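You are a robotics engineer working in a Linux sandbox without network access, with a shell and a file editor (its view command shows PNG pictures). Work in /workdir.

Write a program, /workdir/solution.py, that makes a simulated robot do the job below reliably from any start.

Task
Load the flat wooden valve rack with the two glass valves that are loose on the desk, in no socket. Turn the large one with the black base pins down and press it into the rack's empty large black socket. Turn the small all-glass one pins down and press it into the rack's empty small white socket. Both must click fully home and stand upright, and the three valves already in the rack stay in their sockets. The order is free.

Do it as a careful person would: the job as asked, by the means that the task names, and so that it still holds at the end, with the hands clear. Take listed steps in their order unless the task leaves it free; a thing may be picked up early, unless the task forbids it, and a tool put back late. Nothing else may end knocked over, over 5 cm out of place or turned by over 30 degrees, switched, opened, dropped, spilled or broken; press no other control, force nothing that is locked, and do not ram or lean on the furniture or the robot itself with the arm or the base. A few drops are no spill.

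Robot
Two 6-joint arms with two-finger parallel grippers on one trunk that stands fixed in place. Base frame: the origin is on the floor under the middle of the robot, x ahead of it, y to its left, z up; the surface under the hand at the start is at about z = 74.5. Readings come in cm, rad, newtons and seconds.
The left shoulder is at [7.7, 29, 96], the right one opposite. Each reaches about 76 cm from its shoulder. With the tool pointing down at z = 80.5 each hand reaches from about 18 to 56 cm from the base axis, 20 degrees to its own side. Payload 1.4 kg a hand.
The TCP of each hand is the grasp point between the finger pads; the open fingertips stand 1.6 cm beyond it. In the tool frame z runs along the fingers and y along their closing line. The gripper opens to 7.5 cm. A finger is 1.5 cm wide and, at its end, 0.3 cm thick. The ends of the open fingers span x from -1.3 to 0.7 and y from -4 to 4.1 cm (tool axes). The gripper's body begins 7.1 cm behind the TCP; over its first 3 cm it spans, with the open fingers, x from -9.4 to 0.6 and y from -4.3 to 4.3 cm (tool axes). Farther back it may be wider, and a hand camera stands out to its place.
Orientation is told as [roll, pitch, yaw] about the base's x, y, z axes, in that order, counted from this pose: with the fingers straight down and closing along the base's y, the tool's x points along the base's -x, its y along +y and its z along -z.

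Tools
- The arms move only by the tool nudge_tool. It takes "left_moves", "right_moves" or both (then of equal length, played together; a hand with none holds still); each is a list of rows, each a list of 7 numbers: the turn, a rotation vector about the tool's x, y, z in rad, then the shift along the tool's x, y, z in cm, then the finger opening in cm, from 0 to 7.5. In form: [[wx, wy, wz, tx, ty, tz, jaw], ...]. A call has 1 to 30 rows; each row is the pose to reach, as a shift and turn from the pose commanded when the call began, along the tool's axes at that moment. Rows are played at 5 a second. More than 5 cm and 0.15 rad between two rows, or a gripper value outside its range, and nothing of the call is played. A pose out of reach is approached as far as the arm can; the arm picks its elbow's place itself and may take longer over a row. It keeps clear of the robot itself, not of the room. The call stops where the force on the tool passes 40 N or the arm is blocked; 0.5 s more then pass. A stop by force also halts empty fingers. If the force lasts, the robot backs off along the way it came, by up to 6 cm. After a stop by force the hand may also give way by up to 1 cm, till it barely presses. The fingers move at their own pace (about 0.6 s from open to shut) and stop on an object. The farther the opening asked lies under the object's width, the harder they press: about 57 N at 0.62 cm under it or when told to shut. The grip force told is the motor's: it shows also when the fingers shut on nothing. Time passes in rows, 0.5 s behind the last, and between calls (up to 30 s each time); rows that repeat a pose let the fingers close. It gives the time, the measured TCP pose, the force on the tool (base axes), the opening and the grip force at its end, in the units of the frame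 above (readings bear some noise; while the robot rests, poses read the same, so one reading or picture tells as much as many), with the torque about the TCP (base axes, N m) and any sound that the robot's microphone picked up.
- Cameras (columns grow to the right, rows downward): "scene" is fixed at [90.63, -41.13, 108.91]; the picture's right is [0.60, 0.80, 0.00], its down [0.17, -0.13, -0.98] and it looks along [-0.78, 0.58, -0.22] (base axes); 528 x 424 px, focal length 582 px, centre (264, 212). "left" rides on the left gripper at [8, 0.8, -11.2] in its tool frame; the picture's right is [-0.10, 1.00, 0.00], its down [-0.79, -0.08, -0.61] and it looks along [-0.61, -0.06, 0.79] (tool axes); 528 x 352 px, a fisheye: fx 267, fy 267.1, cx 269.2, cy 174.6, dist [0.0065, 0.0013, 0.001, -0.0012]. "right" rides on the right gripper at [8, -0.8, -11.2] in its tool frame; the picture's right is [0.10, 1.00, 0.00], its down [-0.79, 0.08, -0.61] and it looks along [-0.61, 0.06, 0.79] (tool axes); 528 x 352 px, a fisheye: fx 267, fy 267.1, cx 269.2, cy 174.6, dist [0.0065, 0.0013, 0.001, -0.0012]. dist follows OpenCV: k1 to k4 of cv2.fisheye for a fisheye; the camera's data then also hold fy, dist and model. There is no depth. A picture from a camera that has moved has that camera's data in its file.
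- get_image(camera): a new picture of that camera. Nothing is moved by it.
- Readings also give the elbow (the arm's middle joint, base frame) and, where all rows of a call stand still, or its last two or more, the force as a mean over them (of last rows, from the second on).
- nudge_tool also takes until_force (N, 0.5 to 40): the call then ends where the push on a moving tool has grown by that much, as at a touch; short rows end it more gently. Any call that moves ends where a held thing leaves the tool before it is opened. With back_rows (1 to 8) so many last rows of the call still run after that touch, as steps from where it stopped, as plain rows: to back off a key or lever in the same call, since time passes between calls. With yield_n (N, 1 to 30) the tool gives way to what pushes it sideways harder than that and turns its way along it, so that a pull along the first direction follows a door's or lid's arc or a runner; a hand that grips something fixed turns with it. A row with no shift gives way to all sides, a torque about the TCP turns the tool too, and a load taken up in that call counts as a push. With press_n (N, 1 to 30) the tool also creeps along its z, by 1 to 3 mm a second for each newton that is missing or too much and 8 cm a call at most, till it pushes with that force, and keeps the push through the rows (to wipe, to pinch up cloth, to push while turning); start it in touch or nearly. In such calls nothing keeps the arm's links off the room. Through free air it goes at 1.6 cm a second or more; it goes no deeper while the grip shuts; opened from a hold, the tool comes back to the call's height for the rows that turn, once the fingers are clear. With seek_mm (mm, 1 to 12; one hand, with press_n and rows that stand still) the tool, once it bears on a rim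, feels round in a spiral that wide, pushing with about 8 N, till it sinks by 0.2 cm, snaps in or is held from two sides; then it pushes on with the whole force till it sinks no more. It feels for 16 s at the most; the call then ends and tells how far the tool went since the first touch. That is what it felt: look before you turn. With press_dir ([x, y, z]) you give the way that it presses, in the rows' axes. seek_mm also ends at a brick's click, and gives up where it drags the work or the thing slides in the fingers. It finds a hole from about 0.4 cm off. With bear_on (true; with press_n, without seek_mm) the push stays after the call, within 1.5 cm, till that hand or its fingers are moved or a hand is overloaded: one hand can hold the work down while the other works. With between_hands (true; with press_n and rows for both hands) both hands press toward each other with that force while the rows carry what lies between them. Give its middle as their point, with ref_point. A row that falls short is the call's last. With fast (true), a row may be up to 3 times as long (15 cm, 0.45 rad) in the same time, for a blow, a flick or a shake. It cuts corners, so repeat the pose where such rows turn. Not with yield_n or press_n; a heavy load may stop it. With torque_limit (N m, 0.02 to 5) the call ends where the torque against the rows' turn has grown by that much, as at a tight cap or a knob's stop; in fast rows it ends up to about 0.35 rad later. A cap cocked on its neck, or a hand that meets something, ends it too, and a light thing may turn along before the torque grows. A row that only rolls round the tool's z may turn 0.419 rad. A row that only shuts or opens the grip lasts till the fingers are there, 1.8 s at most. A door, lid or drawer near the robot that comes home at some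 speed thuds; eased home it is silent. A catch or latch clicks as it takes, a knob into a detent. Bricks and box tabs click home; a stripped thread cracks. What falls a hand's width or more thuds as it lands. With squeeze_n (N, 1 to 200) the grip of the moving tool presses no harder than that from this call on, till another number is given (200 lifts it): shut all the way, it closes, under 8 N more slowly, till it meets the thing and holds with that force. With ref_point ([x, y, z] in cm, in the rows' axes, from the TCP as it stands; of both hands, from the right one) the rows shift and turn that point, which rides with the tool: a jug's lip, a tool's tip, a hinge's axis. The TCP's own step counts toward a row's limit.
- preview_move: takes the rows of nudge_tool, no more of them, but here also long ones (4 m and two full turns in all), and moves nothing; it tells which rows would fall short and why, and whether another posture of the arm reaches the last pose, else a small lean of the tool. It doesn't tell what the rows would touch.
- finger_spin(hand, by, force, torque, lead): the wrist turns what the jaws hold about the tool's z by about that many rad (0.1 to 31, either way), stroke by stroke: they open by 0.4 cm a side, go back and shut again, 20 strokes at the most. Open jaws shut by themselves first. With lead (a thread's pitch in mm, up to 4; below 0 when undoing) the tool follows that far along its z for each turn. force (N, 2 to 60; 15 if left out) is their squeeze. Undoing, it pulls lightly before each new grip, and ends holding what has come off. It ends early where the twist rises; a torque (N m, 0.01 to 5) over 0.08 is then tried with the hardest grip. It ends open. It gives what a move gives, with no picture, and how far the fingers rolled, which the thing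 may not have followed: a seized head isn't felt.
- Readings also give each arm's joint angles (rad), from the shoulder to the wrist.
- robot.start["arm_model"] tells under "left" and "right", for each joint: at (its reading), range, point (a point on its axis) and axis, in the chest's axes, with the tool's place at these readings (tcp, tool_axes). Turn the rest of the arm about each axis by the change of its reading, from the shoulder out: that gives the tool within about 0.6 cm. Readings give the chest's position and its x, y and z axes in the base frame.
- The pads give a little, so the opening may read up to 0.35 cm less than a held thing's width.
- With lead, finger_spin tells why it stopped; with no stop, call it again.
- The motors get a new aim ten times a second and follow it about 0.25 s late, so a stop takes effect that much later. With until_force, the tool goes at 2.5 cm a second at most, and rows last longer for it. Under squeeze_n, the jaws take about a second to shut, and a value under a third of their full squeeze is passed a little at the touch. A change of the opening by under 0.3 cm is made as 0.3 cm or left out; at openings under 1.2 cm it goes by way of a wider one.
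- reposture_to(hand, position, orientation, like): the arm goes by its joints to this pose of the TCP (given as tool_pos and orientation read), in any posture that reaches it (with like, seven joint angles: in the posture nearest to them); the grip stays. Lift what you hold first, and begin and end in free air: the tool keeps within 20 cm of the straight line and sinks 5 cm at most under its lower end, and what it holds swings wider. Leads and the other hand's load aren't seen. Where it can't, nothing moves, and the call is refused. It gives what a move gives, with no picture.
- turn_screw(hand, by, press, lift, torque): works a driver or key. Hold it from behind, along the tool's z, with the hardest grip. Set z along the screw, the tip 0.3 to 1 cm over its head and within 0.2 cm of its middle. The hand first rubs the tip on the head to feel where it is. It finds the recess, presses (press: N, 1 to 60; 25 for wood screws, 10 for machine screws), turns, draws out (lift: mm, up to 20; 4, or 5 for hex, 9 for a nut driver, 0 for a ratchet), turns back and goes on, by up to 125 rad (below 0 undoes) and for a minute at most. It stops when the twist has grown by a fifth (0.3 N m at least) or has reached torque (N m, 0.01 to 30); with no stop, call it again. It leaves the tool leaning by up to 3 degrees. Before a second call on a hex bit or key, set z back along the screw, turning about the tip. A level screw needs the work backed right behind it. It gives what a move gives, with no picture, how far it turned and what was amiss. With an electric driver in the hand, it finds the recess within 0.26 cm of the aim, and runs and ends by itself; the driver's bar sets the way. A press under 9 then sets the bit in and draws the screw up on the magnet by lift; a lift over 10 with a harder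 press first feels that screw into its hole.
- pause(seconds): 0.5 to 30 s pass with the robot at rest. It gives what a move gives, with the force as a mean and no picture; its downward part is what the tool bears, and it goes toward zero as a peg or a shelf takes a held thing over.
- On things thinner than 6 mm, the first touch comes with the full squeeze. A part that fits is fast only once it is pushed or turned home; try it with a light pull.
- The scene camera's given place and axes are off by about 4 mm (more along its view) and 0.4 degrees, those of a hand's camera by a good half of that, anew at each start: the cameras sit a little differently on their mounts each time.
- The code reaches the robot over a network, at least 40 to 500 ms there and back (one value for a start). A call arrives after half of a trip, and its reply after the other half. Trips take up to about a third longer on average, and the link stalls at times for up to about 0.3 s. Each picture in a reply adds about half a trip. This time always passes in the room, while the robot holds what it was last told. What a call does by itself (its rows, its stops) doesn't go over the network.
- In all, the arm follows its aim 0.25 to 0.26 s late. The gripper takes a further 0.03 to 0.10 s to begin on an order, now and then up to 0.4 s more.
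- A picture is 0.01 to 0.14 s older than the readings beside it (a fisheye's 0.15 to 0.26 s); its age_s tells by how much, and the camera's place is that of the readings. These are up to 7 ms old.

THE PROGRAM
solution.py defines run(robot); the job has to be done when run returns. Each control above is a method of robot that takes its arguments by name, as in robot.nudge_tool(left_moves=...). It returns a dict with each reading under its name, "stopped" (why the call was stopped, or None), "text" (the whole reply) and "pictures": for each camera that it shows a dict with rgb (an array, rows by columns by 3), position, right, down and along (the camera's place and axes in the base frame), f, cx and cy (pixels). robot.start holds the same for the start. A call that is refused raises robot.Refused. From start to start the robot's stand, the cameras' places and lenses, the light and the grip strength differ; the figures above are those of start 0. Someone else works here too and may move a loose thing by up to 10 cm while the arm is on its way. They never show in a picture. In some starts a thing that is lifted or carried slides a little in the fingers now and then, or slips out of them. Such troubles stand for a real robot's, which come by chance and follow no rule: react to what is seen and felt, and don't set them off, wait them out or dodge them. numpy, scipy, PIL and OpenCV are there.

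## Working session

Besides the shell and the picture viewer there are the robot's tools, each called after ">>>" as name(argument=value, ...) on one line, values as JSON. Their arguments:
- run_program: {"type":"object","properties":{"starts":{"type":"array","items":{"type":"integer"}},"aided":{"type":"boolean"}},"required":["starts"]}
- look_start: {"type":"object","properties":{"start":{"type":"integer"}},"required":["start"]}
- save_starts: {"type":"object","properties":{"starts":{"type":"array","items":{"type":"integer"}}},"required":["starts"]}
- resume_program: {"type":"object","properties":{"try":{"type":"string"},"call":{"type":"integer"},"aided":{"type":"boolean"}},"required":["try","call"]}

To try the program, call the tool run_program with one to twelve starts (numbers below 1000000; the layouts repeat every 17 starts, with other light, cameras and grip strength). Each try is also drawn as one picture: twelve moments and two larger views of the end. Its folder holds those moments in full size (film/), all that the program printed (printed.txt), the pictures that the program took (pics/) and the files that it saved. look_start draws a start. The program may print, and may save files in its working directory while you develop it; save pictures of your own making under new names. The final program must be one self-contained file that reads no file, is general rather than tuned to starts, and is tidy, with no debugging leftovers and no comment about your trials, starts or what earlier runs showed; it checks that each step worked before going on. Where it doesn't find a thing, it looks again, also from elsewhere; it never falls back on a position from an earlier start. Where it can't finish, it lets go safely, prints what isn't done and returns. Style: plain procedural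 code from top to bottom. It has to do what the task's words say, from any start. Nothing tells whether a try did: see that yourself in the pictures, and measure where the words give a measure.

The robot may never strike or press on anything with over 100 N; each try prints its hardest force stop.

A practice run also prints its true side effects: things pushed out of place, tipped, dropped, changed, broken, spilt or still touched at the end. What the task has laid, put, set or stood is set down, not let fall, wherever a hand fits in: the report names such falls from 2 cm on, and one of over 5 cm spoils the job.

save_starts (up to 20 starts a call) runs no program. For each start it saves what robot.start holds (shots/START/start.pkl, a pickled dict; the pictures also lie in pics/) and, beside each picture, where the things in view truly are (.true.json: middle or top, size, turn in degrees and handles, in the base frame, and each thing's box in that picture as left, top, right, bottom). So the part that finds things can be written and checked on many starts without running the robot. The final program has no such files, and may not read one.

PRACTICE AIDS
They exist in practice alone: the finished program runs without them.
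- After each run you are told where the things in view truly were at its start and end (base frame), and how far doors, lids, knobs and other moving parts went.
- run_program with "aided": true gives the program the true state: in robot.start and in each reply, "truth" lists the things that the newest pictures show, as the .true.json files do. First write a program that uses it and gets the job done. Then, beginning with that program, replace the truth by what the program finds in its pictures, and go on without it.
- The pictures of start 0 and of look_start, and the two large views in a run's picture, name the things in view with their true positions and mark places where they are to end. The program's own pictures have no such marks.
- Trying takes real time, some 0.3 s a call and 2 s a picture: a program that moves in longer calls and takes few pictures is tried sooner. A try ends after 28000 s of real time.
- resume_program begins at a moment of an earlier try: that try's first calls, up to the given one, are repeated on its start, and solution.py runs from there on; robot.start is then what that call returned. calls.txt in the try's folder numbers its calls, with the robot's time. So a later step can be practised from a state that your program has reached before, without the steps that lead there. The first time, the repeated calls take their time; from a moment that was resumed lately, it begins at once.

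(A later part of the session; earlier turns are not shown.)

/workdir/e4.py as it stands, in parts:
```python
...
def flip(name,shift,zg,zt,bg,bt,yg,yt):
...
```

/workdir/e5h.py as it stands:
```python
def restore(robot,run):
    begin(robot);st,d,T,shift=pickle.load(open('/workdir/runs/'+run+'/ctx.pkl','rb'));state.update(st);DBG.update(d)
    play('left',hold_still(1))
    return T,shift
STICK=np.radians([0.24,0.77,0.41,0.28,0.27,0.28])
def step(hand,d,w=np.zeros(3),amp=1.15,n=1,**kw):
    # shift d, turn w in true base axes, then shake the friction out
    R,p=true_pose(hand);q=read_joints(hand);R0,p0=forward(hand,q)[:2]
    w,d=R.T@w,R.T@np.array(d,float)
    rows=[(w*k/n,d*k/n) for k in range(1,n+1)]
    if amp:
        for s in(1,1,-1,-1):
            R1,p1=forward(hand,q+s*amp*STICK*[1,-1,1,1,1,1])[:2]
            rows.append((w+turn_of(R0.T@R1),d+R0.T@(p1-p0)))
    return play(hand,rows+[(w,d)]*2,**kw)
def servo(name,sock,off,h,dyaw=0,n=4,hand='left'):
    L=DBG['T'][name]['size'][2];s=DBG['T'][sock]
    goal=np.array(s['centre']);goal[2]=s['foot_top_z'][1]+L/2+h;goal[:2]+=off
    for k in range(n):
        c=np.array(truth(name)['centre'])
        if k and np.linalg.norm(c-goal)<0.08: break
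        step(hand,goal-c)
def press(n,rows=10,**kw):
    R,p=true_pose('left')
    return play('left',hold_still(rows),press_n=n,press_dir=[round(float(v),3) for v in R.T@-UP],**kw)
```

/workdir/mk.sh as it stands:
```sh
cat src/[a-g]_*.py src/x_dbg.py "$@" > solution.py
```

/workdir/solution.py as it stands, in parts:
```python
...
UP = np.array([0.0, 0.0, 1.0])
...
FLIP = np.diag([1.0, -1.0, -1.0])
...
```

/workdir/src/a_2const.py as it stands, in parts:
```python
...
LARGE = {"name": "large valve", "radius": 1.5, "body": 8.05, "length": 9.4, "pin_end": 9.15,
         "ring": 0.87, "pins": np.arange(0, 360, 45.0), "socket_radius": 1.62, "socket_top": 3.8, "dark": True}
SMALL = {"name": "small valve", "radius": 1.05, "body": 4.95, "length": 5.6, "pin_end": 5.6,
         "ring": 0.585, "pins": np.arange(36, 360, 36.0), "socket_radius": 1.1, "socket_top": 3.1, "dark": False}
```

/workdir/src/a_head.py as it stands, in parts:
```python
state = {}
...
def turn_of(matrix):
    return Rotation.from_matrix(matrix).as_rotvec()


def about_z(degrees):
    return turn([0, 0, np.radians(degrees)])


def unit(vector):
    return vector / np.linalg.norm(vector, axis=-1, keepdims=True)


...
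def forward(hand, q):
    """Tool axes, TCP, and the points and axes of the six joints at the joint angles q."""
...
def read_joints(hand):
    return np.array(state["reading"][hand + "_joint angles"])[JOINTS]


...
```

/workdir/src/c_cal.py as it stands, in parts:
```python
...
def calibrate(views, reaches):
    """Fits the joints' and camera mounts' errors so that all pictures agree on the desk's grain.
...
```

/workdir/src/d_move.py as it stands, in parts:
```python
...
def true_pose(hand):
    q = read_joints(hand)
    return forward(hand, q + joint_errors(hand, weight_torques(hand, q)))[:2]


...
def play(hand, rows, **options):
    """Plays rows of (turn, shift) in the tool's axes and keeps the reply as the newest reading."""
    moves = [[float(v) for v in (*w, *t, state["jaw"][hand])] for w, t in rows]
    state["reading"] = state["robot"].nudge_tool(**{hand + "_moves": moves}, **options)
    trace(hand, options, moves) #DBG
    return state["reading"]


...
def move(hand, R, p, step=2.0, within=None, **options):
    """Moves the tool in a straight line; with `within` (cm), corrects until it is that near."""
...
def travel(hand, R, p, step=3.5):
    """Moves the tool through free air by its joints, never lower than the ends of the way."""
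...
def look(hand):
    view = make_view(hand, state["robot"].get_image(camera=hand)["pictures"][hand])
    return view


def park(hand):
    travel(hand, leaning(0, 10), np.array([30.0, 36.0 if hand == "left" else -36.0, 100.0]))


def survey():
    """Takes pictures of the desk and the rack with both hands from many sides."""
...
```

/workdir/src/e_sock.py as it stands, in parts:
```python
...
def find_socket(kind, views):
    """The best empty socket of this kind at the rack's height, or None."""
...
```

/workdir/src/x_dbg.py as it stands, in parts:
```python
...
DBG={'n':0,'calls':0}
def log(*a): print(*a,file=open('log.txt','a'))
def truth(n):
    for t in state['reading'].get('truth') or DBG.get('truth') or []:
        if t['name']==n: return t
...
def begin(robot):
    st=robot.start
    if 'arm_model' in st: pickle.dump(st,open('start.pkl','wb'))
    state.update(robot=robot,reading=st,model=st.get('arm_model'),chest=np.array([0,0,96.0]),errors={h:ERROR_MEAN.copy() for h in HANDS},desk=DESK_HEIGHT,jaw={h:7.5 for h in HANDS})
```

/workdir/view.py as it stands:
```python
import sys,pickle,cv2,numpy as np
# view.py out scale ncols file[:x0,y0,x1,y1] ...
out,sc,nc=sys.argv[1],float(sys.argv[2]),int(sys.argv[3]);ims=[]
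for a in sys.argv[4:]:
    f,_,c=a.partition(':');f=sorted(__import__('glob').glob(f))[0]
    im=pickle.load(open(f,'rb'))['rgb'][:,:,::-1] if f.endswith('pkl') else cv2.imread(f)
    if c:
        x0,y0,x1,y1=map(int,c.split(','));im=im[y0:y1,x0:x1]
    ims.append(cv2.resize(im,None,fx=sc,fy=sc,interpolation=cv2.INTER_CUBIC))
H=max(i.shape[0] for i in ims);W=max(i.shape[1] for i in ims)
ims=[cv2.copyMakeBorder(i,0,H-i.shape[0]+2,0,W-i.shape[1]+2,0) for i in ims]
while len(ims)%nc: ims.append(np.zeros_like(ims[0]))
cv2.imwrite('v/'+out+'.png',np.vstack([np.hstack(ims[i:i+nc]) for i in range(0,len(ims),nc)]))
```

```bash
cd /workdir && sed -n '68,110p' runs/010_start0/calls.txt | cut -c1-120 | head -40 | awk 'NR%4==0'
```

```text
71 133.2 s nudge_tool
75 142.4 s nudge_tool
79 151.6 s nudge_tool
83 160.8 s nudge_tool
87 170.1 s nudge_tool
91 179.3 s nudge_tool
95 188.5 s nudge_tool
99 197.7 s nudge_tool
103 206.8 s nudge_tool
```

>>> resume_program(try="010_start0", call=102, aided=true)

```text
start 0: the program ran to its end; ended at 224 s after 3 calls; force stops 0; side effects: power valve is still touched; picture: runs/011_start0/film.png
truly, at the start (base frame, cm): right octal rack socket middle [53.0, 5.0, 77.5], turned -90.0 degrees; right noval rack socket middle [53.5, -6.0, 77.1], turned -90.0 degrees; power valve middle [38.0, 2.0, 79.2], turned -90.0 degrees; driver valve middle [38.0, -12.0, 77.3], turned -90.0 degrees; spare rectifier valve middle [53.0, 11.0, 81.5], turned -90.0 degrees; spare power valve middle [53.0, 17.0, 81.7], turned -90.0 degrees; glass fuse middle [48.7, 1.0, 77.9], turned -90.0 degrees; blackened fuse middle [48.7, -3.5, 77.9], turned -90.0 degrees; valve rack middle [51.5, 5.0, 75.6], turned -90.0 degrees; spare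 preamp valve middle [53.5, -0.5, 79.8], turned -90.0 degrees; glass beaker middle [58.0, 25.5, 80.0], turned -90.0 degrees; valve type knob middle [66.1, 7.0, 82.9], turned to -0.0 degrees (shut -50.0, open 100.0); dummy load middle [55.7, -34.0, 78.1], turned -90.0 degrees; lid middle [62.5, 36.0, 85.3], turned -80.0 degrees; speaker plug middle [47.8, -42.0, 75.2], turned -177.0 degrees; amplifier plug middle [65.5, -22.8, 79.3], turned -90.0 degrees
truly, at the end (base frame, cm): right octal rack socket middle [53.0, 5.0, 77.5], turned -90.0 degrees; right noval rack socket middle [53.5, -6.0, 77.1], turned -90.0 degrees; power valve middle [53.3, 4.8, 83.0], turned 89.0 degrees; spare rectifier valve middle [53.0, 11.0, 81.5], turned -90.0 degrees; spare preamp valve middle [53.5, -0.5, 79.8], turned -90.0 degrees; glass fuse middle [48.7, 1.0, 77.9], turned -90.0 degrees; valve rack middle [51.5, 5.0, 75.6], turned -90.0 degrees; blackened fuse middle [48.7, -3.5, 77.9], turned -90.0 degrees; spare power valve middle [53.0, 17.0, 81.7], turned -90.0 degrees; valve type knob middle [66.1, 7.0, 82.9], turned to -0.0 degrees (shut -50.0, open 100.0); test button middle [66.7, -4.5, 82.2], slid to -0.0 (shut 0.0, open 0.2); valve tester switch middle [66.4, 15.0, 82.3], turned to -12.0 degrees (shut -12.0, open 12.0); valve tester middle [72.0, 4.5, 78.2], turned -90.0 degrees; glass beaker middle [58.0, 25.5, 80.0], turned -90.0 degrees; driver valve middle [38.0, -12.0, 77.3], turned -90.0 degrees; bench outlet switch middle [65.9, -15.0, 78.4], turned to -12.0 degrees (shut -12.0, open 12.0)
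truly, parts that move: valve type knob turns from -50 (shut) to 100 (open) degrees: -0 at the start, -0 to -0 on the way, -0 at the end; test button slides from 0 (shut) to 2 (open) mm: -0 at the start, -0 to -0 on the way, -0 at the end; valve tester switch turns from -12 (shut) to 12 (open) degrees: -12 at the start, -12 to -12 on the way, -12 at the end; bench outlet switch turns from -12 (shut) to 12 (open) degrees: -12 at the start, -12 to -12 on the way, -12 at the end
28, 21.1, 116.52]
right_tool_pos: [30.79, -36.67, 101.03]
right_orientation: [-0.028, -0.208, -0.003]
right_wrist_force: [0.9, -0.7, -1.2]
right_mean force: [0.74, 0.05, -0.27]
right_wrist_torque: [0.01, -0.02, -0.03]
right_opening: 5.5
right_gripper_force: 0.0
right_joint angles: [-0.237, -0.082, 0.0, 1.768, 1.248, 1.55, -0.229]
right_elbow: [5.77, -30.02, 122.3]
left joints allow a turn about the tool's z of: [1.92, -2.094]
the left tool went since the first touch: [-0.02, 0.01, -0.01]
chest position: [-0.02, -0.0, 95.99]
chest axes: [[1.0, 0.0, 0.0002], [0.0, 1.0, 0.0], [-0.0002, 0.0, 1.0]]
```

```bash
cd /workdir && cat runs/011_start0/log.txt | cut -c1-600
```

```text
#71 l t=205.7 [51.98  5.51 84.7 ] F [0.1, 0.5, 7.2] jaw 2.97 32.3  ('p', [53.2, 4.8, 83.0], 89.0, 1)
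#72 l t=222.9 [51.71  5.42 84.48] F [0.4, 0.5, 8.5] jaw 2.97 32.6 {'press_n': 8, 'press_dir': [0.504, -0.001, 0.864], 'seek_mm': 4} ('p', [53.3, 4.8, 83.0], 89.0, 7) the left tool went since the first touch: [-0.02, 0.01, -0.01]
#73 look 29 left a
```

```bash
cd /workdir && cat > e5.py <<'E'
def run(robot):
    T,shift=restore(robot,'007_start0')
    step('left',[0,0,0])
    R0,p0=true_pose('left')
    out=[]
    for dx in(-.3,-.15,0,.15,.3):
      for dy in(-.3,-.15,0,.15,.3):
        servo('power valve','right octal rack socket',[dx-0.05,dy],0.2,n=3)
        step('left',[0,0,-1.0],amp=0,n=5)
        t=truth('power valve');out.append((dx,dy,t['centre'],t['tilt']))
        if t['centre'][2]<82.85:
            print('in',out[-1]);look('left','in');return
        step('left',[0,0,1.0],amp=0,n=2)
        R,p=true_pose('left');step('left',[0,0,0],turn_of(R0@R.T)*.7)
    for o in out: print(*o[2],o[3],end=' | ')
E
sh mk.sh e5h.py e5.py
```

```text
(no output)
```

>>> resume_program(try="007_start0", call=70, aided=true)

```text
start 0: the program ran to its end; ended at 238 s after 49 calls; force stops 0; side effects: power valve is still touched; picture: runs/012_start0/film.png
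truly, at the start (base frame, cm): right octal rack socket middle [53.0, 5.0, 77.5], turned -90.0 degrees; right noval rack socket middle [53.5, -6.0, 77.1], turned -90.0 degrees; power valve middle [38.0, 2.0, 79.2], turned -90.0 degrees; driver valve middle [38.0, -12.0, 77.3], turned -90.0 degrees; spare rectifier valve middle [53.0, 11.0, 81.5], turned -90.0 degrees; spare power valve middle [53.0, 17.0, 81.7], turned -90.0 degrees; glass fuse middle [48.7, 1.0, 77.9], turned -90.0 degrees; blackened fuse middle [48.7, -3.5, 77.9], turned -90.0 degrees; valve rack middle [51.5, 5.0, 75.6], turned -90.0 degrees; spare preamp valve middle [53.5, -0.5, 79.8], turned -90.0 degrees; glass beaker middle [58.0, 25.5, 80.0], turned -90.0 degrees; valve type knob middle [66.1, 7.0, 82.9], turned to -0.0 degrees (shut -50.0, open 100.0); dummy load middle [55.7, -34.0, 78.1], turned -90.0 degrees; lid middle [62.5, 36.0, 85.3], turned -80.0 degrees; speaker plug middle [47.8, -42.0, 75.2], turned -177.0 degrees; amplifier plug middle [65.5, -22.8, 79.3], turned -90.0 degrees
truly, at the end (base frame, cm): right octal rack socket middle [53.0, 5.0, 77.5], turned -90.0 degrees; right noval rack socket middle [53.5, -6.0, 77.1], turned -90.0 degrees; power valve middle [52.9, 5.0, 82.7], turned 90.0 degrees; spare rectifier valve middle [53.0, 11.0, 81.5], turned -90.0 degrees; spare preamp valve middle [53.5, -0.5, 79.8], turned -90.0 degrees; glass fuse middle [48.7, 1.0, 77.9], turned -90.0 degrees; valve rack middle [51.5, 5.0, 75.6], turned -90.0 degrees; blackened fuse middle [48.7, -3.5, 77.9], turned -90.0 degrees; spare power valve middle [53.0, 17.0, 81.7], turned -90.0 degrees; valve type knob middle [66.1, 7.0, 82.9], turned to -0.0 degrees (shut -50.0, open 100.0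); test button middle [66.7, -4.5, 82.2], slid to -0.0 (shut 0.0, open 0.2); valve tester switch middle [66.4, 15.0, 82.3], turned to -12.0 degrees (shut -12.0, open 12.0); valve tester middle [72.0, 4.5, 78.2], turned -90.0 degrees; glass beaker middle [58.0, 25.5, 80.0], turned -90.0 degrees; driver valve middle [38.0, -12.0, 77.3], turned -90.0 degrees; bench outlet switch middle [65.9, -15.0, 78.4], turned to -12.0 degrees (shut -12.0, open 12.0)
truly, parts that move: valve type knob turns from -50 (shut) to 100 (open) degrees: -0 at the start, -0 to -0 on the way, -0 at the end; test button slides from 0 (shut) to 2 (open) mm: -0 at the start, -0 to -0 on the way, -0 at the end; valve tester switch turns from -12 (shut) to 12 (open) degrees: -12 at the start, -12 to -12 on the way, -12 at the end; bench outlet switch turns from -12 (shut) to 12 (open) degrees: -12 at the start, -12 to -12 on the way, -12 at the end
in (-0.15, 0, [52.9, 5.0, 82.7], 1)
```

```bash
cd /workdir && grep -v "^#.*look" runs/012_start0/log.txt | awk '{print}' | cut -c1-150 | sed -e "s/jaw.*('p',//" | awk -F'[' '{ if ($0 ~ /8[23]\.[0789]\], /) print }' | tail -22
```

```text
#76 l t=144.7 [51.85  5.17 84.81] F [2.4, -0.8, 2.5]  [53.0, 4.6, 83.0], 89.0, 2)
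#77 l t=146.4 [51.78  5.21 84.92] F [-2.2, 1.1, 0.2]  [52.9, 4.6, 83.0], 89.0, 2)
#79 l t=151.0 [51.51  5.38 84.88] F [0.2, -0.2, 0.9]  [52.6, 4.7, 83.0], 89.0, 1)
#80 l t=153.3 [51.57  5.4  84.94] F [0.2, -1.5, -0.7]  [52.6, 4.8, 83.0], 89.0, 1)
#82 l t=157.9 [51.72  5.53 84.86] F [0.2, -0.8, 1.3]  [52.8, 4.8, 83.0], 89.0, 1)
#83 l t=159.6 [51.68  5.43 84.97] F [1.0, -0.1, 0.1]  [52.7, 4.8, 83.0], 89.0, 1)
#89 l t=172.9 [51.66  5.67 84.92] F [-2.3, 0.8, -0.3]  [52.7, 5.0, 83.0], 89.0, 1)
#99 l t=195.3 [51.55  5.93 84.96] F [2.4, -1.6, -0.4]  [52.6, 5.3, 83.0], 89.0, 1)
#100 l t=197.6 [51.73  5.84 84.8 ] F [1.6, 0.1, 0.5]  [52.9, 5.2, 83.0], 89.0, 1)
#101 l t=199.3 [51.75  5.94 84.88] F [-0.5, -0.5, 0.8]  [52.9, 5.2, 83.0], 89.0, 1)
#102 l t=201.6 [51.47  5.97 84.93] F [-5.1, 2.9, -0.2]  [52.6, 5.3, 83.0], 89.0, 1)
#105 l t=208.5 [51.59  5.16 84.95] F [0.0, 0.5, 0.2]  [52.7, 4.6, 83.0], 89.0, 1)
#106 l t=210.8 [51.95  5.08 84.88] F [-0.2, -0.3, 1.8]  [53.0, 4.5, 83.0], 89.0, 1)
#107 l t=212.5 [51.75  5.19 84.86] F [-2.2, 1.2, -0.8]  [52.9, 4.6, 83.0], 89.0, 1)
#108 l t=214.8 [51.65  5.32 84.95] F [-1.0, 0.9, -0.6]  [52.7, 4.7, 83.0], 90.0, 0)
#112 l t=224.1 [51.97  5.55 84.9 ] F [1.5, -1.0, 2.1]  [53.0, 4.9, 83.0], 90.0, 1)
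#113 l t=225.7 [51.88  5.48 84.88] F [0.8, 0.0, -0.7]  [53.0, 4.9, 83.0], 90.0, 1)
#114 l t=228.0 [51.75  5.7  84.98] F [1.2, -1.0, 0.1]  [52.8, 5.1, 83.0], 90.0, 0)
#116 l t=232.7 [51.96  5.36 85.62] F [1.0, 0.2, 0.0]  [53.1, 4.9, 83.8], 90.0, 1)
#117 l t=235.0 [51.77  5.46 85.02] F [5.2, -2.6, 0.2]  [52.9, 5.0, 83.0], 90.0, 0)
#118 l t=237.3 [51.71  5.49 84.61] F [-0.5, 0.3, -0.2]  [52.9, 5.0, 82.7], 90.0, 1)
```

```bash
cd /workdir && cat > e5.py <<'E'
def run(robot):
    T,shift=restore(robot,'007_start0')
    R0,p0=true_pose('left')
    for k in range(24):
        R,p=true_pose('left');d=p0-p;d[2]=-0.5
        step('left',d,turn_of(R0@R.T)*0.9,amp=0,n=2)
        if state['reading']['stopped'] or truth('power valve')['centre'][2]<81.75: break
    look('left','a')
E
sh mk.sh e5h.py e5.py
```

```text
(no output)
```

>>> resume_program(try="012_start0", call=118, aided=true)

```text
start 0: the program ran to its end; ended at 244 s after 5 calls; force stops 0; side effects: power valve is still touched; picture: runs/013_start0/film.png
truly, at the start (base frame, cm): right octal rack socket middle [53.0, 5.0, 77.5], turned -90.0 degrees; right noval rack socket middle [53.5, -6.0, 77.1], turned -90.0 degrees; power valve middle [38.0, 2.0, 79.2], turned -90.0 degrees; driver valve middle [38.0, -12.0, 77.3], turned -90.0 degrees; spare rectifier valve middle [53.0, 11.0, 81.5], turned -90.0 degrees; spare power valve middle [53.0, 17.0, 81.7], turned -90.0 degrees; glass fuse middle [48.7, 1.0, 77.9], turned -90.0 degrees; blackened fuse middle [48.7, -3.5, 77.9], turned -90.0 degrees; valve rack middle [51.5, 5.0, 75.6], turned -90.0 degrees; spare preamp valve middle [53.5, -0.5, 79.8], turned -90.0 degrees; glass beaker middle [58.0, 25.5, 80.0], turned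 -90.0 degrees; valve type knob middle [66.1, 7.0, 82.9], turned to -0.0 degrees (shut -50.0, open 100.0); dummy load middle [55.7, -34.0, 78.1], turned -90.0 degrees; lid middle [62.5, 36.0, 85.3], turned -80.0 degrees; speaker plug middle [47.8, -42.0, 75.2], turned -177.0 degrees; amplifier plug middle [65.5, -22.8, 79.3], turned -90.0 degrees
truly, at the end (base frame, cm): right octal rack socket middle [53.0, 5.0, 77.5], turned -90.0 degrees; right noval rack socket middle [53.5, -6.0, 77.1], turned -90.0 degrees; power valve middle [53.0, 4.9, 81.7], turned 90.0 degrees; spare rectifier valve middle [53.0, 11.0, 81.5], turned -90.0 degrees; spare preamp valve middle [53.5, -0.5, 79.8], turned -90.0 degrees; valve rack middle [51.5, 5.0, 75.6], turned -90.0 degrees; glass fuse middle [48.7, 1.0, 77.9], turned -90.0 degrees; blackened fuse middle [48.7, -3.5, 77.9], turned -90.0 degrees; spare power valve middle [53.0, 17.0, 81.7], turned -90.0 degrees; valve type knob middle [66.1, 7.0, 82.9], turned to -0.0 degrees (shut -50.0, open 100.0); test button middle [66.7, -4.5, 82.2], slid to -0.0 (shut 0.0, open 0.2); valve tester switch middle [66.4, 15.0, 82.3], turned to -12.0 degrees (shut -12.0, open 12.0); valve tester middle [72.0, 4.5, 78.2], turned -90.0 degrees; glass beaker middle [58.0, 25.5, 80.0], turned -90.0 degrees; driver valve middle [38.0, -12.0, 77.3], turned -90.0 degrees; amplifier plug middle [65.5, -22.8, 79.3], turned -90.0 degrees
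truly, parts that move: valve type knob turns from -50 (shut) to 100 (open) degrees: -0 at the start, -0 to -0 on the way, -0 at the end; test button slides from 0 (shut) to 2 (open) mm: -0 at the start, -0 to -0 on the way, -0 at the end; valve tester switch turns from -12 (shut) to 12 (open) degrees: -12 at the start, -12 to -12 on the way, -12 at the end; bench outlet switch turns from -12 (shut) to 12 (open) degrees: -12 at the start, -12 to -12 on the way, -12 at the end
```

```bash
cd /workdir && cat runs/013_start0/log.txt | cut -c1-300
```

```text
#71 l t=238.3 [51.71  5.49 84.61] F [0.2, -0.7, 0.2] jaw 2.97 32.8  ('p', [52.9, 5.0, 82.7], 90.0, 1)
#72 l t=240.1 [51.78  5.45 84.41] F [0.1, -0.3, 2.3] jaw 2.97 32.1  ('p', [53.0, 4.9, 82.6], 90.0, 1)
#73 l t=241.8 [51.71  5.49 83.76] F [0.7, 0.2, 0.7] jaw 2.97 32.9  ('p', [52.9, 4.9, 82.0], 90.0, 1)
#74 l t=243.5 [51.79  5.45 83.52] F [-1.0, 0.0, 2.5] jaw 2.97 32.1  ('p', [53.0, 4.9, 81.7], 90.0, 1)
#75 look 29 left a
```

```bash
cd /workdir && cat > e5.py <<'E'
def run(robot):
    T,shift=restore(robot,'007_start0')
    R0,p0=true_pose('left')
    for k in range(12):
        R,p=true_pose('left');d=p0-p;d[2]=-0.8
        step('left',d,turn_of(R0@R.T)*0.9,amp=0,n=2)
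        if state['reading']['stopped']: break
    look('left','a');log({k:v for k,v in state['reading'].items() if k not in('truth','text','pictures')})
    for k in range(18):
        R,p=true_pose('left');d=p0-p;d[2]=0.8
        step('left',d,turn_of(R0@R.T)*0.9,amp=0,n=2)
        if state['reading']['stopped']: break
E
sh mk.sh e5h.py e5.py; grep -n -i -E "click|sound" runs/013_start0/* | head
```

```text
grep: runs/013_start0/film: Is a directory
grep: runs/013_start0/pics: Is a directory
```

>>> resume_program(try="013_start0", call=122, aided=true)

```text
start 0: the program ran to its end; ended at 296 s after 32 calls; force stops 0; side effects: power valve is still touched; picture: runs/014_start0/film.png
truly, at the start (base frame, cm): right octal rack socket middle [53.0, 5.0, 77.5], turned -90.0 degrees; right noval rack socket middle [53.5, -6.0, 77.1], turned -90.0 degrees; power valve middle [38.0, 2.0, 79.2], turned -90.0 degrees; driver valve middle [38.0, -12.0, 77.3], turned -90.0 degrees; spare rectifier valve middle [53.0, 11.0, 81.5], turned -90.0 degrees; spare power valve middle [53.0, 17.0, 81.7], turned -90.0 degrees; glass fuse middle [48.7, 1.0, 77.9], turned -90.0 degrees; blackened fuse middle [48.7, -3.5, 77.9], turned -90.0 degrees; valve rack middle [51.5, 5.0, 75.6], turned -90.0 degrees; spare preamp valve middle [53.5, -0.5, 79.8], turned -90.0 degrees; glass beaker middle [58.0, 25.5, 80.0], turned -90.0 degrees; valve type knob middle [66.1, 7.0, 82.9], turned to -0.0 degrees (shut -50.0, open 100.0); dummy load middle [55.7, -34.0, 78.1], turned -90.0 degrees; lid middle [62.5, 36.0, 85.3], turned -80.0 degrees; speaker plug middle [47.8, -42.0, 75.2], turned -177.0 degrees; amplifier plug middle [65.5, -22.8, 79.3],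 turned -90.0 degrees
truly, at the end (base frame, cm): right octal rack socket middle [52.2, 5.3, 77.5], turned -90.0 degrees; right noval rack socket middle [52.7, -5.7, 77.1], turned -90.0 degrees; power valve middle [52.2, 5.3, 81.7], turned 91.0 degrees; spare rectifier valve middle [52.2, 11.3, 81.5], turned -90.0 degrees; spare preamp valve middle [52.7, -0.2, 79.8], turned -90.0 degrees; valve rack middle [50.7, 5.3, 75.6], turned -90.0 degrees; glass fuse middle [47.9, 1.3, 77.9], turned -90.0 degrees; blackened fuse middle [47.9, -3.2, 77.9], turned -90.0 degrees; spare power valve middle [52.2, 17.3, 81.7], turned -90.0 degrees; valve type knob middle [66.1, 7.0, 82.9], turned to -0.0 degrees (shut -50.0, open 100.0); valve tester switch middle [66.4, 15.0, 82.3], turned to -12.0 degrees (shut -12.0, open 12.0); test button middle [66.7, -4.5, 82.2], slid to -0.0 (shut 0.0, open 0.2); valve tester middle [72.0, 4.5, 78.2], turned -90.0 degrees; glass beaker middle [58.0, 25.5, 80.0], turned -90.0 degrees; driver valve middle [38.0, -12.0, 77.3], turned -90.0 degrees; bench outlet switch middle [65.9, -15.0, 78.4], turned to -12.0 degrees (shut -12.0, open 12.0)
truly, parts that move: valve type knob turns from -50 (shut) to 100 (open) degrees: -0 at the start, -0 to -0 on the way, -0 at the end; test button slides from 0 (shut) to 2 (open) mm: -0 at the start, -0 to -0 on the way, -0 at the end; valve tester switch turns from -12 (shut) to 12 (open) degrees: -12 at the start, -12 to -12 on the way, -12 at the end; bench outlet switch turns from -12 (shut) to 12 (open) degrees: -12 at the start, -12 to -12 on the way, -12 at the end
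```

```bash
cd /workdir && cat runs/014_start0/log.txt | cut -c1-900
```

```text
#71 l t=244.6 [51.79  5.45 83.52] F [-0.7, -0.3, 1.8] jaw 2.97 32.7  ('p', [53.0, 4.9, 81.7], 90.0, 1)
#72 l t=246.3 [51.83  5.54 83.37] F [2.6, -1.7, 6.5] jaw 2.97 32.0  ('p', [53.0, 4.9, 81.6], 90.0, 1)
#73 l t=248.0 [51.92  5.49 83.36] F [-5.6, 3.6, 6.4] jaw 2.97 32.7  ('p', [53.1, 4.9, 81.6], 90.0, 0)
#74 l t=249.7 [51.89  5.39 83.28] F [-3.0, 1.4, 10.5] jaw 2.97 32.0  ('p', [53.1, 4.9, 81.6], 90.0, 0)
#75 l t=251.3 [51.91  5.34 83.3 ] F [-6.3, 3.8, 12.8] jaw 2.97 32.8  ('p', [53.1, 4.9, 81.6], 90.0, 0)
#76 l t=253.1 [51.9   5.35 83.16] F [-3.9, 2.4, 15.5] jaw 2.97 32.4  ('p', [53.1, 4.9, 81.6], 91.0, 0)
#77 l t=254.8 [51.94  5.41 83.08] F [-4.9, 3.6, 18.4] jaw 2.97 32.7  ('p', [53.1, 4.8, 81.6], 91.0, 1)
#78 l t=256.5 [51.98  5.46 83.03] F [-6.5, 4.2, 21.4] jaw 2.97 32.3  ('p', [53.1, 4.8, 81.6], 91.0, 0) heard: snap
#79 l t=258.2 [51.9   5.35 82.96] F [-12.0, 6.0, 23.1] jaw 2.97 32.3  ('p', [53.1, 4.8, 81.6], 91.0, 0)
#80 l t=259.9 [51.96  5.33 82.95] F [-11.2, 7.3, 26.2] jaw 2.97 33.2  ('p', [53.2, 4.8, 81.6], 91.0, 0)
#81 l t=261.6 [52.    5.42 82.9 ] F [-12.1, 7.3, 28.0] jaw 2.97 32.6  ('p', [53.2, 4.8, 81.6], 91.0, 0)
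#82 l t=263.3 [51.86  5.34 82.43] F [-13.9, 7.8, 29.8] jaw 2.97 32.7  ('p', [53.2, 4.8, 81.6], 91.0, 0)
#83 l t=264.9 [51.85  5.39 82.23] F [-12.6, 7.7, 31.5] jaw 2.97 32.2  ('p', [53.2, 4.8, 81.6], 91.0, 0)
#84 look 29 left a
{'stopped': None, 'clock': 264.9, 'left_tool_pos': [53.16, 4.21, 83.07], 'left_orientation': [0.042, -0.584, -0.618], 'left_wrist_force': [-12.6, 7.7, 31.5], 'left_mean force': [-11.57, 6.99, 32.03], 'left_wrist_torque': [0.23, 0.61, -0.16], 'left_opening': 2.97, 'left_gripper_force': 32.2, 'left_joint angles': [0.501, 0.784, 0.0, 1.4, 0.374, 1.548, -0.096], 'left_elbow': [24.1, 20.1, 114.72], 'right_tool_pos': [30.73, -36.66, 101.09], 'right_orientation': [-0.031, -0.206, 0.002], 'right_wrist_force': [-0.5, 0.8, -0.1], 'right_mean force': [0.14, 0.14, -0.68], 'right_wrist_torque': [0.02, 0.01, 0.01], 'right_opening': 5.5, 'right_gripper_force': 0.1, 'right_joint angles': [-0.236, -0.082, 0.0, 1.766, 1.251, 1.553, -0.232], 'right_elbow': [5.81, -30.02, 122.29], "left joints allow a turn about the tool's z of": [1.92, -2.094], 'chest position': [-0.08, 0.02, 95.99], 'chest axes': [[1.0, 0
#85 l t=267.2 [51.91  5.35 82.62] F [-10.1, 6.1, 30.3] jaw 2.95 32.1  ('p', [53.2, 4.8, 81.6], 91.0, 0)
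#86 l t=269.0 [52.03  5.41 82.82] F [-13.0, 7.7, 25.8] jaw 2.95 31.6  ('p', [53.2, 4.8, 81.6], 91.0, 0)
#87 l t=270.6 [51.98  5.31 82.95] F [-10.4, 6.5, 22.9] jaw 2.95 32.1  ('p', [53.2, 4.8, 81.6], 91.0, 0)
#88 l t=272.3 [52.    5.3  82.97] F [-8.6, 6.1, 19.9] jaw 2.95 32.1  ('p', [53.2, 4.8, 81.6], 91.0, 0)
#89 l t=274.0 [51.96  5.2  83.12] F [-7.2, 4.2, 15.9] jaw 2.95 32.1  ('p', [53.2, 4.8, 81.6], 91.0, 0)
#90 l t=275.7 [51.95  5.36 83.14] F [-6.9, 4.0, 11.5] jaw 2.95 32.2  ('p', [53.2, 4.8, 81.7], 91.0, 0)
#91 l t=277.4 [51.89  5.39 83.25] F [-4.3, 3.4, 10.2] jaw 2.95 32.2  ('p', [53.2, 4.9, 81.7], 91.0, 0)
#92 l t=279.1 [51.91  5.38 83.3 ] F [-4.5, 3.8, 6.4] jaw 2.95 31.6  ('p', [53.2, 4.9, 81.7], 91.0, 0)
#93 l t=280.9 [51.9   5.38 83.43] F [-1.4, 1.5, 4.3] jaw 2.95 31.8  ('p', [53.2, 4.9, 81.7], 91.0, 0)
#94 l t=282.6 [51.8   5.36 83.42] F [-1.6, 1.4, 0.8] jaw 2.95 32.1  ('p', [53.2, 4.9, 81.7], 91.0, 0)
#95 l t=284.3 [51.64  5.53 83.49] F [-2.8, 2.2, 0.2] jaw 2.97 32.8  ('p', [53.0, 5.0, 81.7], 91.0, 0)
#96 l t=286.0 [51.44  5.56 83.51] F [0.4, 0.6, -0.2] jaw 2.95 32.6  ('p', [52.8, 5.1, 81.7], 91.0, 0)
#97 l t=287.7 [51.32  5.63 83.65] F [0.4, 0.4, -0.5] jaw 2.95 32.3  ('p', [52.5, 5.2, 81.7], 91.0, 0)
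#98 l t=289.4 [51.26  5.63 83.68] F [4.3, -1.9, 0.2] jaw 2.95 32.2  ('p', [52.5, 5.2, 81.7], 91.0, 0)
#99 l t=291.1 [51.31  5.7  83.73] F [1.8, -0.5, 0.6] jaw 2.95 32.3  ('p', [52.4, 5.3, 81.7], 91.0, 0)
#100 l t=292.8 [51.2   5.67 83.75] F [7.1, -3.8, -0.9] jaw 2.95 31.7  ('p', [52.4, 5.3, 81.7], 91.0, 0)
#101 l t=294.5 [51.18  5.87 83.74] F [4.5, -2.2, -1.9] jaw 2.95 31.7  ('p', [52.2, 5.3, 81.7], 91.0, 0)
#102 l t=296.2 [51.16  5.77 83.86] F [-0.2, 0.9, -3.4] jaw 2.95 31.8  ('p', [52.2, 5.3, 81.7], 91.0, 0)
```

```bash
cd /workdir && cat >> e5h.py <<'E'
def rows_of(hand,steps,**kw):
    R,p=true_pose(hand)
    return play(hand,[(np.zeros(3),R.T@np.array(d,float)) for d in steps],**kw)
def axes_of(hand):
    q=read_joints(hand);P=forward(hand,q)[2];r=true_pose(hand)[1]-P[0];r[2]=0;r=unit(r);return r,np.cross(UP,r)
def push_home(hand,n=14,dz=0.8):
    R0,p0=true_pose(hand)
    for k in range(n):
        R,p=true_pose(hand);d=p0-p;d[2]=-dz
        r=step(hand,d,turn_of(R0@R.T)*0.9,amp=0,n=2)
        if r['stopped'] or 'snap' in r['text']: break
E
cat > e5.py <<'E'
def run(robot):
    T,shift=restore(robot,'007_start0')
    R,p=true_pose('left');move('left',about_z(22)@R,p+UP*1.0)
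    step('left',[0,0,0])
    r,t=axes_of('left')
    servo('power valve','right octal rack socket',(-0.45*r+0.15*t)[:2],0.3,n=4)
    step('left',[0,0,-1.2]-0.15*r,amp=0,n=5)
    at=0
    for k in range(10):
        to=0.65*(-1)**k
        rows_of('left',[(to-at)*s*t+0.1*s*r for s in(.2,.4,.6,.8,1,1)]);at=to
        if truth('power valve')['centre'][2]<82.85: break
    rows_of('left',[-at*t]*2)
    if truth('power valve')['centre'][2]<82.85: push_home('left')
E
sh mk.sh e5h.py e5.py
```

```text
(no output)
```

>>> resume_program(try="007_start0", call=70, aided=true)

```text
start 0: the program ran to its end; ended at 173 s after 21 calls; force stops 0; side effects: power valve is still touched; picture: runs/015_start0/film.png
truly, at the start (base frame, cm): right octal rack socket middle [53.0, 5.0, 77.5], turned -90.0 degrees; right noval rack socket middle [53.5, -6.0, 77.1], turned -90.0 degrees; power valve middle [38.0, 2.0, 79.2], turned -90.0 degrees; driver valve middle [38.0, -12.0, 77.3], turned -90.0 degrees; spare rectifier valve middle [53.0, 11.0, 81.5], turned -90.0 degrees; spare power valve middle [53.0, 17.0, 81.7], turned -90.0 degrees; glass fuse middle [48.7, 1.0, 77.9], turned -90.0 degrees; blackened fuse middle [48.7, -3.5, 77.9], turned -90.0 degrees; valve rack middle [51.5, 5.0, 75.6], turned -90.0 degrees; spare preamp valve middle [53.5, -0.5, 79.8], turned -90.0 degrees; glass beaker middle [58.0, 25.5, 80.0], turned -90.0 degrees; valve type knob middle [66.1, 7.0, 82.9], turned to -0.0 degrees (shut -50.0, open 100.0); dummy load middle [55.7, -34.0, 78.1], turned -90.0 degrees; lid middle [62.5, 36.0, 85.3], turned -80.0 degrees; speaker plug middle [47.8, -42.0, 75.2], turned -177.0 degrees; amplifier plug middle [65.5, -22.8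, 79.3], turned -90.0 degrees
truly, at the end (base frame, cm): right octal rack socket middle [53.0, 5.0, 77.5], turned -90.0 degrees; right noval rack socket middle [53.5, -6.0, 77.1], turned -90.0 degrees; power valve middle [53.2, 4.9, 81.6], turned 112.0 degrees; spare rectifier valve middle [53.0, 11.0, 81.5], turned -90.0 degrees; spare preamp valve middle [53.5, -0.5, 79.8], turned -90.0 degrees; valve rack middle [51.5, 5.0, 75.6], turned -90.0 degrees; glass fuse middle [48.7, 1.0, 77.9], turned -90.0 degrees; blackened fuse middle [48.7, -3.5, 77.9], turned -90.0 degrees; spare power valve middle [53.0, 17.0, 81.7], turned -90.0 degrees; valve type knob middle [66.1, 7.0, 82.9], turned to -0.0 degrees (shut -50.0, open 100.0); test button middle [66.7, -4.5, 82.2], slid to -0.0 (shut 0.0, open 0.2); valve tester switch middle [66.4, 15.0, 82.3], turned to -12.0 degrees (shut -12.0, open 12.0); valve tester middle [72.0, 4.5, 78.2], turned -90.0 degrees; glass beaker middle [58.0, 25.5, 80.0], turned -90.0 degrees; driver valve middle [38.0, -12.0, 77.3], turned -90.0 degrees; bench outlet switch middle [65.9, -15.0, 78.4], turned to -12.0 degrees (shut -12.0, open 12.0)
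truly, parts that move: valve type knob turns from -50 (shut) to 100 (open) degrees: -0 at the start, -0 to -0 on the way, -0 at the end; test button slides from 0 (shut) to 2 (open) mm: -0 at the start, -0 to -0 on the way, -0 at the end; valve tester switch turns from -12 (shut) to 12 (open) degrees: -12 at the start, -12 to -12 on the way, -12 at the end; bench outlet switch turns from -12 (shut) to 12 (open) degrees: -12 at the start, -12 to -12 on the way, -12 at the end
```

```bash
cd /workdir && cat runs/015_start0/log.txt | cut -c1-200| sed -e "s/jaw.*('p',//"
```

```text
#71 l t=133.2 [51.77  5.37 86.03] F [0.0, 0.1, 1.5]  [52.8, 4.7, 84.2], 89.0, 2)
#72 l t=135.1 [51.76  5.64 86.66] F [-4.5, 3.7, -1.0]  [52.9, 5.1, 84.8], 111.0, 2)
#73 l t=137.4 [51.66  5.54 86.23] F [-2.6, 0.2, 0.0]  [52.7, 5.0, 84.4], 111.0, 2)
#74 l t=139.7 [51.68  5.83 85.29] F [-1.6, 0.4, 0.4]  [52.7, 5.1, 83.4], 111.0, 1)
#75 l t=142.0 [51.62  6.04 85.03] F [1.7, -2.0, -0.2]  [52.7, 5.4, 83.1], 111.0, 1)
#76 l t=144.4 [51.62  6.04 85.03] F [0.8, -0.1, 0.4]  [52.7, 5.4, 83.2], 111.0, 1)
#77 l t=146.7 [51.52  6.1  85.09] F [0.0, 0.2, 0.1]  [52.6, 5.5, 83.1], 111.0, 1)
#78 l t=149.0 [51.8   5.98 84.84] F [3.0, -2.5, 3.6]  [52.9, 5.3, 83.0], 111.0, 2)
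#79 l t=151.1 [51.87  6.12 84.88] F [-1.3, -0.7, 1.5]  [52.9, 5.3, 83.0], 111.0, 2)
#80 l t=153.3 [51.61  5.57 84.71] F [-6.7, 4.5, 0.4]  [52.8, 5.1, 82.9], 111.0, 1)
#81 l t=155.3 [51.89  6.   84.75] F [-6.0, 1.3, 0.1]  [52.9, 5.2, 82.9], 111.0, 2)
#82 l t=157.5 [51.68  5.48 84.48] F [-2.4, 2.4, 0.7]  [52.9, 5.0, 82.6], 111.0, 1)
#83 l t=158.8 [51.81  5.72 84.48] F [-4.2, 1.7, -0.3]  [52.9, 5.0, 82.6], 111.0, 1)
#84 l t=160.5 [51.85  5.69 84.  ] F [-1.6, -0.6, 1.2]  [53.0, 5.0, 82.1], 111.0, 1)
#85 l t=162.2 [51.95  5.76 83.45] F [2.3, -3.0, 3.0]  [53.0, 5.0, 81.7], 111.0, 1)
#86 l t=163.9 [51.99  5.61 83.51] F [2.8, -1.0, 7.1]  [53.1, 5.0, 81.7], 112.0, 1)
#87 l t=165.6 [52.04  5.64 83.37] F [0.9, -2.2, 9.3]  [53.1, 5.0, 81.6], 112.0, 1)
#88 l t=167.3 [52.01  5.66 83.36] F [-5.5, 3.0, 9.7]  [53.1, 5.0, 81.6], 112.0, 1)
#89 l t=169.0 [52.02  5.74 83.27] F [-7.5, 3.9, 10.6]  [53.1, 5.0, 81.6], 112.0, 1)
#90 l t=170.7 [52.06  5.63 83.2 ] F [-6.9, 3.1, 13.5]  [53.2, 4.9, 81.6], 112.0, 1)
#91 l t=172.4 [52.02  5.65 83.15] F [-4.3, 1.6, 16.8]  [53.2, 4.9, 81.6], 112.0, 0) heard: snap
```

```bash
cd /workdir && ls runs/007_start0 | tr '\n' ' ' && python3 view.py a 1.0 3 "runs/007_start0/s015*" "runs/007_start0/s016*" "runs/007_start0/s017*" "runs/007_start0/s018*" "runs/007_start0/s019*" "runs/007_start0/s025*" "runs/007_start0/s026*" "runs/007_start0/s028*" "runs/014_start0/s029*"
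```

```text
calls.txt ctx.pkl film film.png log.txt pics printed.txt s001_right_v.pkl s002_right_v.pkl s003_right_v.pkl s004_right_v.pkl s005_right_v.pkl s006_right_v.pkl s007_right_v.pkl s008_left_v.pkl s009_left_v.pkl s010_left_v.pkl s011_left_v.pkl s012_left_v.pkl s013_left_v.pkl s014_left_v.pkl s015_right_pre.pkl s016_right_at.pkl s017_right_held.pkl s018_left_h0.pkl s019_right_h0.pkl s020_left_h1.pkl s021_right_h1.pkl s022_scene_h1.pkl s023_left_h2.pkl s024_right_h2.pkl s025_left_h3.pkl s026_right_h3.pkl s027_left_over.pkl s028_left_over.pkl solution.py start.pkl 
```

View /workdir/v/a.png

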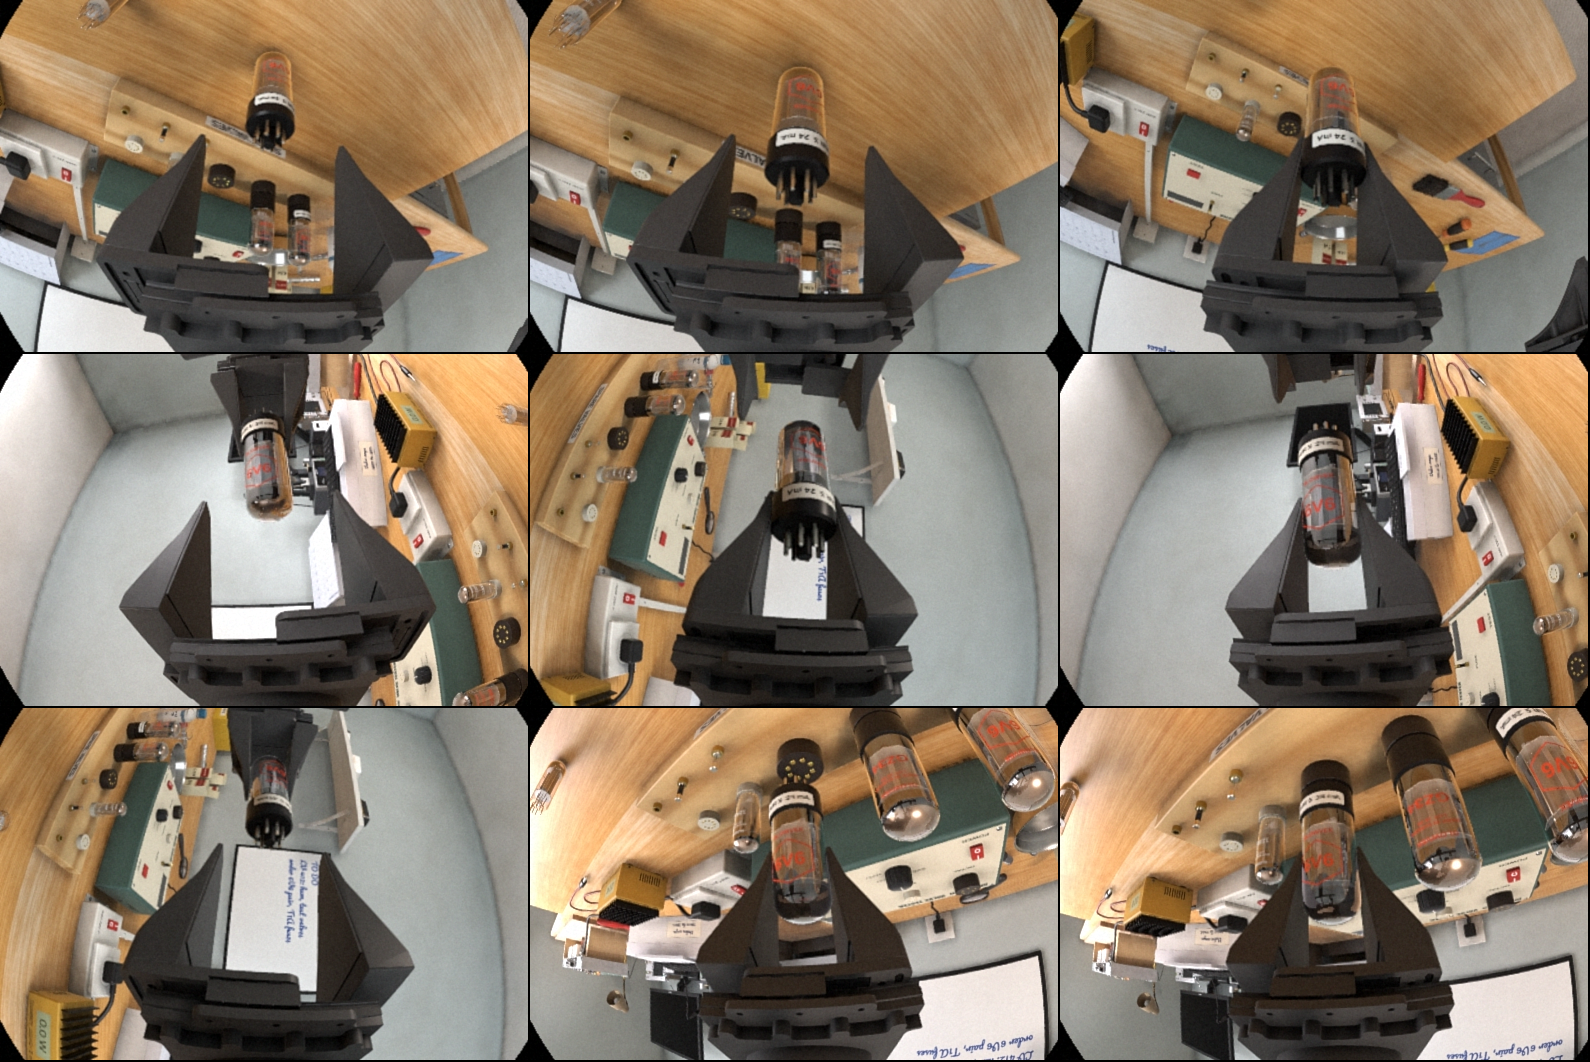

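```bash
cd /workdir && sed -n '1,/^def run/p' e4.py | head -n -1 > e4h.py && cat > e6.py <<'E'
def run(robot):
    begin(robot);DBG['T']={t['name']:t for t in robot.start['truth']}
    views=survey();log(calibrate(views,(40,10,6)))
    so=find_socket(LARGE,views);sn=find_socket(SMALL,views)
    shift=so[:3]-DBG['T']['right octal rack socket']['centre']-[0,0,0.8];log('shift',shift,state['desk'])
    T=flip('driver valve',shift+[0.2,0,0],4.5,1.6,20,35,30,60)
    park('right')
    s=sn[:3]
    o=s+UP*(5.6+6);V=about_z(-100)@FLIP
    travel('left',V@T[0],o+V@T[1]);look('left','over')
    move('left',V@T[0],o+V@T[1]-UP*5,within=0.2);look('left','over')
    pickle.dump(({k:state[k] for k in('model','errors','desk','jaw')},DBG,T,shift),open('ctx.pkl','wb'))
    print(DBG['calls'])
E
sh mk.sh e4h.py e6.py
```

```text
(no output)
```

>>> run_program(starts=[0], aided=true)

```text
start 0: the program ran to its end; ended at 133 s after 71 calls; force stops 0; side effects: preamp valve is still touched; picture: runs/016_start0/film.png
truly, at the start (base frame, cm): right octal rack socket middle [53.0, 5.0, 77.5], turned -90.0 degrees; right noval rack socket middle [53.5, -6.0, 77.1], turned -90.0 degrees; power valve middle [38.0, 2.0, 79.2], turned -90.0 degrees; driver valve middle [38.0, -12.0, 77.3], turned -90.0 degrees; spare rectifier valve middle [53.0, 11.0, 81.5], turned -90.0 degrees; spare power valve middle [53.0, 17.0, 81.7], turned -90.0 degrees; glass fuse middle [48.7, 1.0, 77.9], turned -90.0 degrees; blackened fuse middle [48.7, -3.5, 77.9], turned -90.0 degrees; valve rack middle [51.5, 5.0, 75.6], turned -90.0 degrees; spare preamp valve middle [53.5, -0.5, 79.8], turned -90.0 degrees; glass beaker middle [58.0, 25.5, 80.0], turned -90.0 degrees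; valve type knob middle [66.1, 7.0, 82.9], turned to -0.0 degrees (shut -50.0, open 100.0); dummy load middle [55.7, -34.0, 78.1], turned -90.0 degrees; lid middle [62.5, 36.0, 85.3], turned -80.0 degrees; speaker plug middle [47.8, -42.0, 75.2], turned -177.0 degrees; amplifier plug middle [65.5, -22.8, 79.3], turned -90.0 degrees
truly, at the end (base frame, cm): right octal rack socket middle [53.0, 5.0, 77.5], turned -90.0 degrees; right noval rack socket middle [53.5, -6.0, 77.1], turned -90.0 degrees; driver valve middle [53.4, -6.0, 81.8], turned -10.0 degrees; spare preamp valve middle [53.5, -0.5, 79.8], turned -90.0 degrees; blackened fuse middle [48.7, -3.5, 77.9], turned -90.0 degrees; glass fuse middle [48.7, 1.0, 77.9], turned -90.0 degrees; valve rack middle [51.5, 5.0, 75.6], turned -90.0 degrees; test button middle [66.7, -4.5, 82.2], slid to -0.0 (shut 0.0, open 0.2); spare rectifier valve middle [53.0, 11.0, 81.5], turned -90.0 degrees; power valve middle [38.0, 2.0, 79.2], turned -90.0 degrees; valve type knob middle [66.1, 7.0, 82.9], turned to -0.0 degrees (shut -50.0, open 100.0); amplifier plug middle [65.5, -22.8, 79.3], turned -90.0 degrees; valve tester middle [72.0, 4.5, 78.2], turned -90.0 degrees; spare power valve middle [53.0, 17.0, 81.7], turned -90.0 degrees; dummy load middle [55.7, -34.0, 78.1], turned -90.0 degrees; speaker plug middle [47.8, -42.0, 75.2], turned -177.0 degrees
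truly, parts that move: valve type knob turns from -50 (shut) to 100 (open) degrees: -0 at the start, -0 to -0 on the way, -0 at the end; test button slides from 0 (shut) to 2 (open) mm: -0 at the start, -0 to -0 on the way, -0 at the end; bench outlet switch turns from -12 (shut) to 12 (open) degrees: -12 at the start, -12 to -12 on the way, -12 at the end; valve tester switch turns from -12 (shut) to 12 (open) degrees: -12 at the start, -12 to -12 on the way, -12 at the end
71
```

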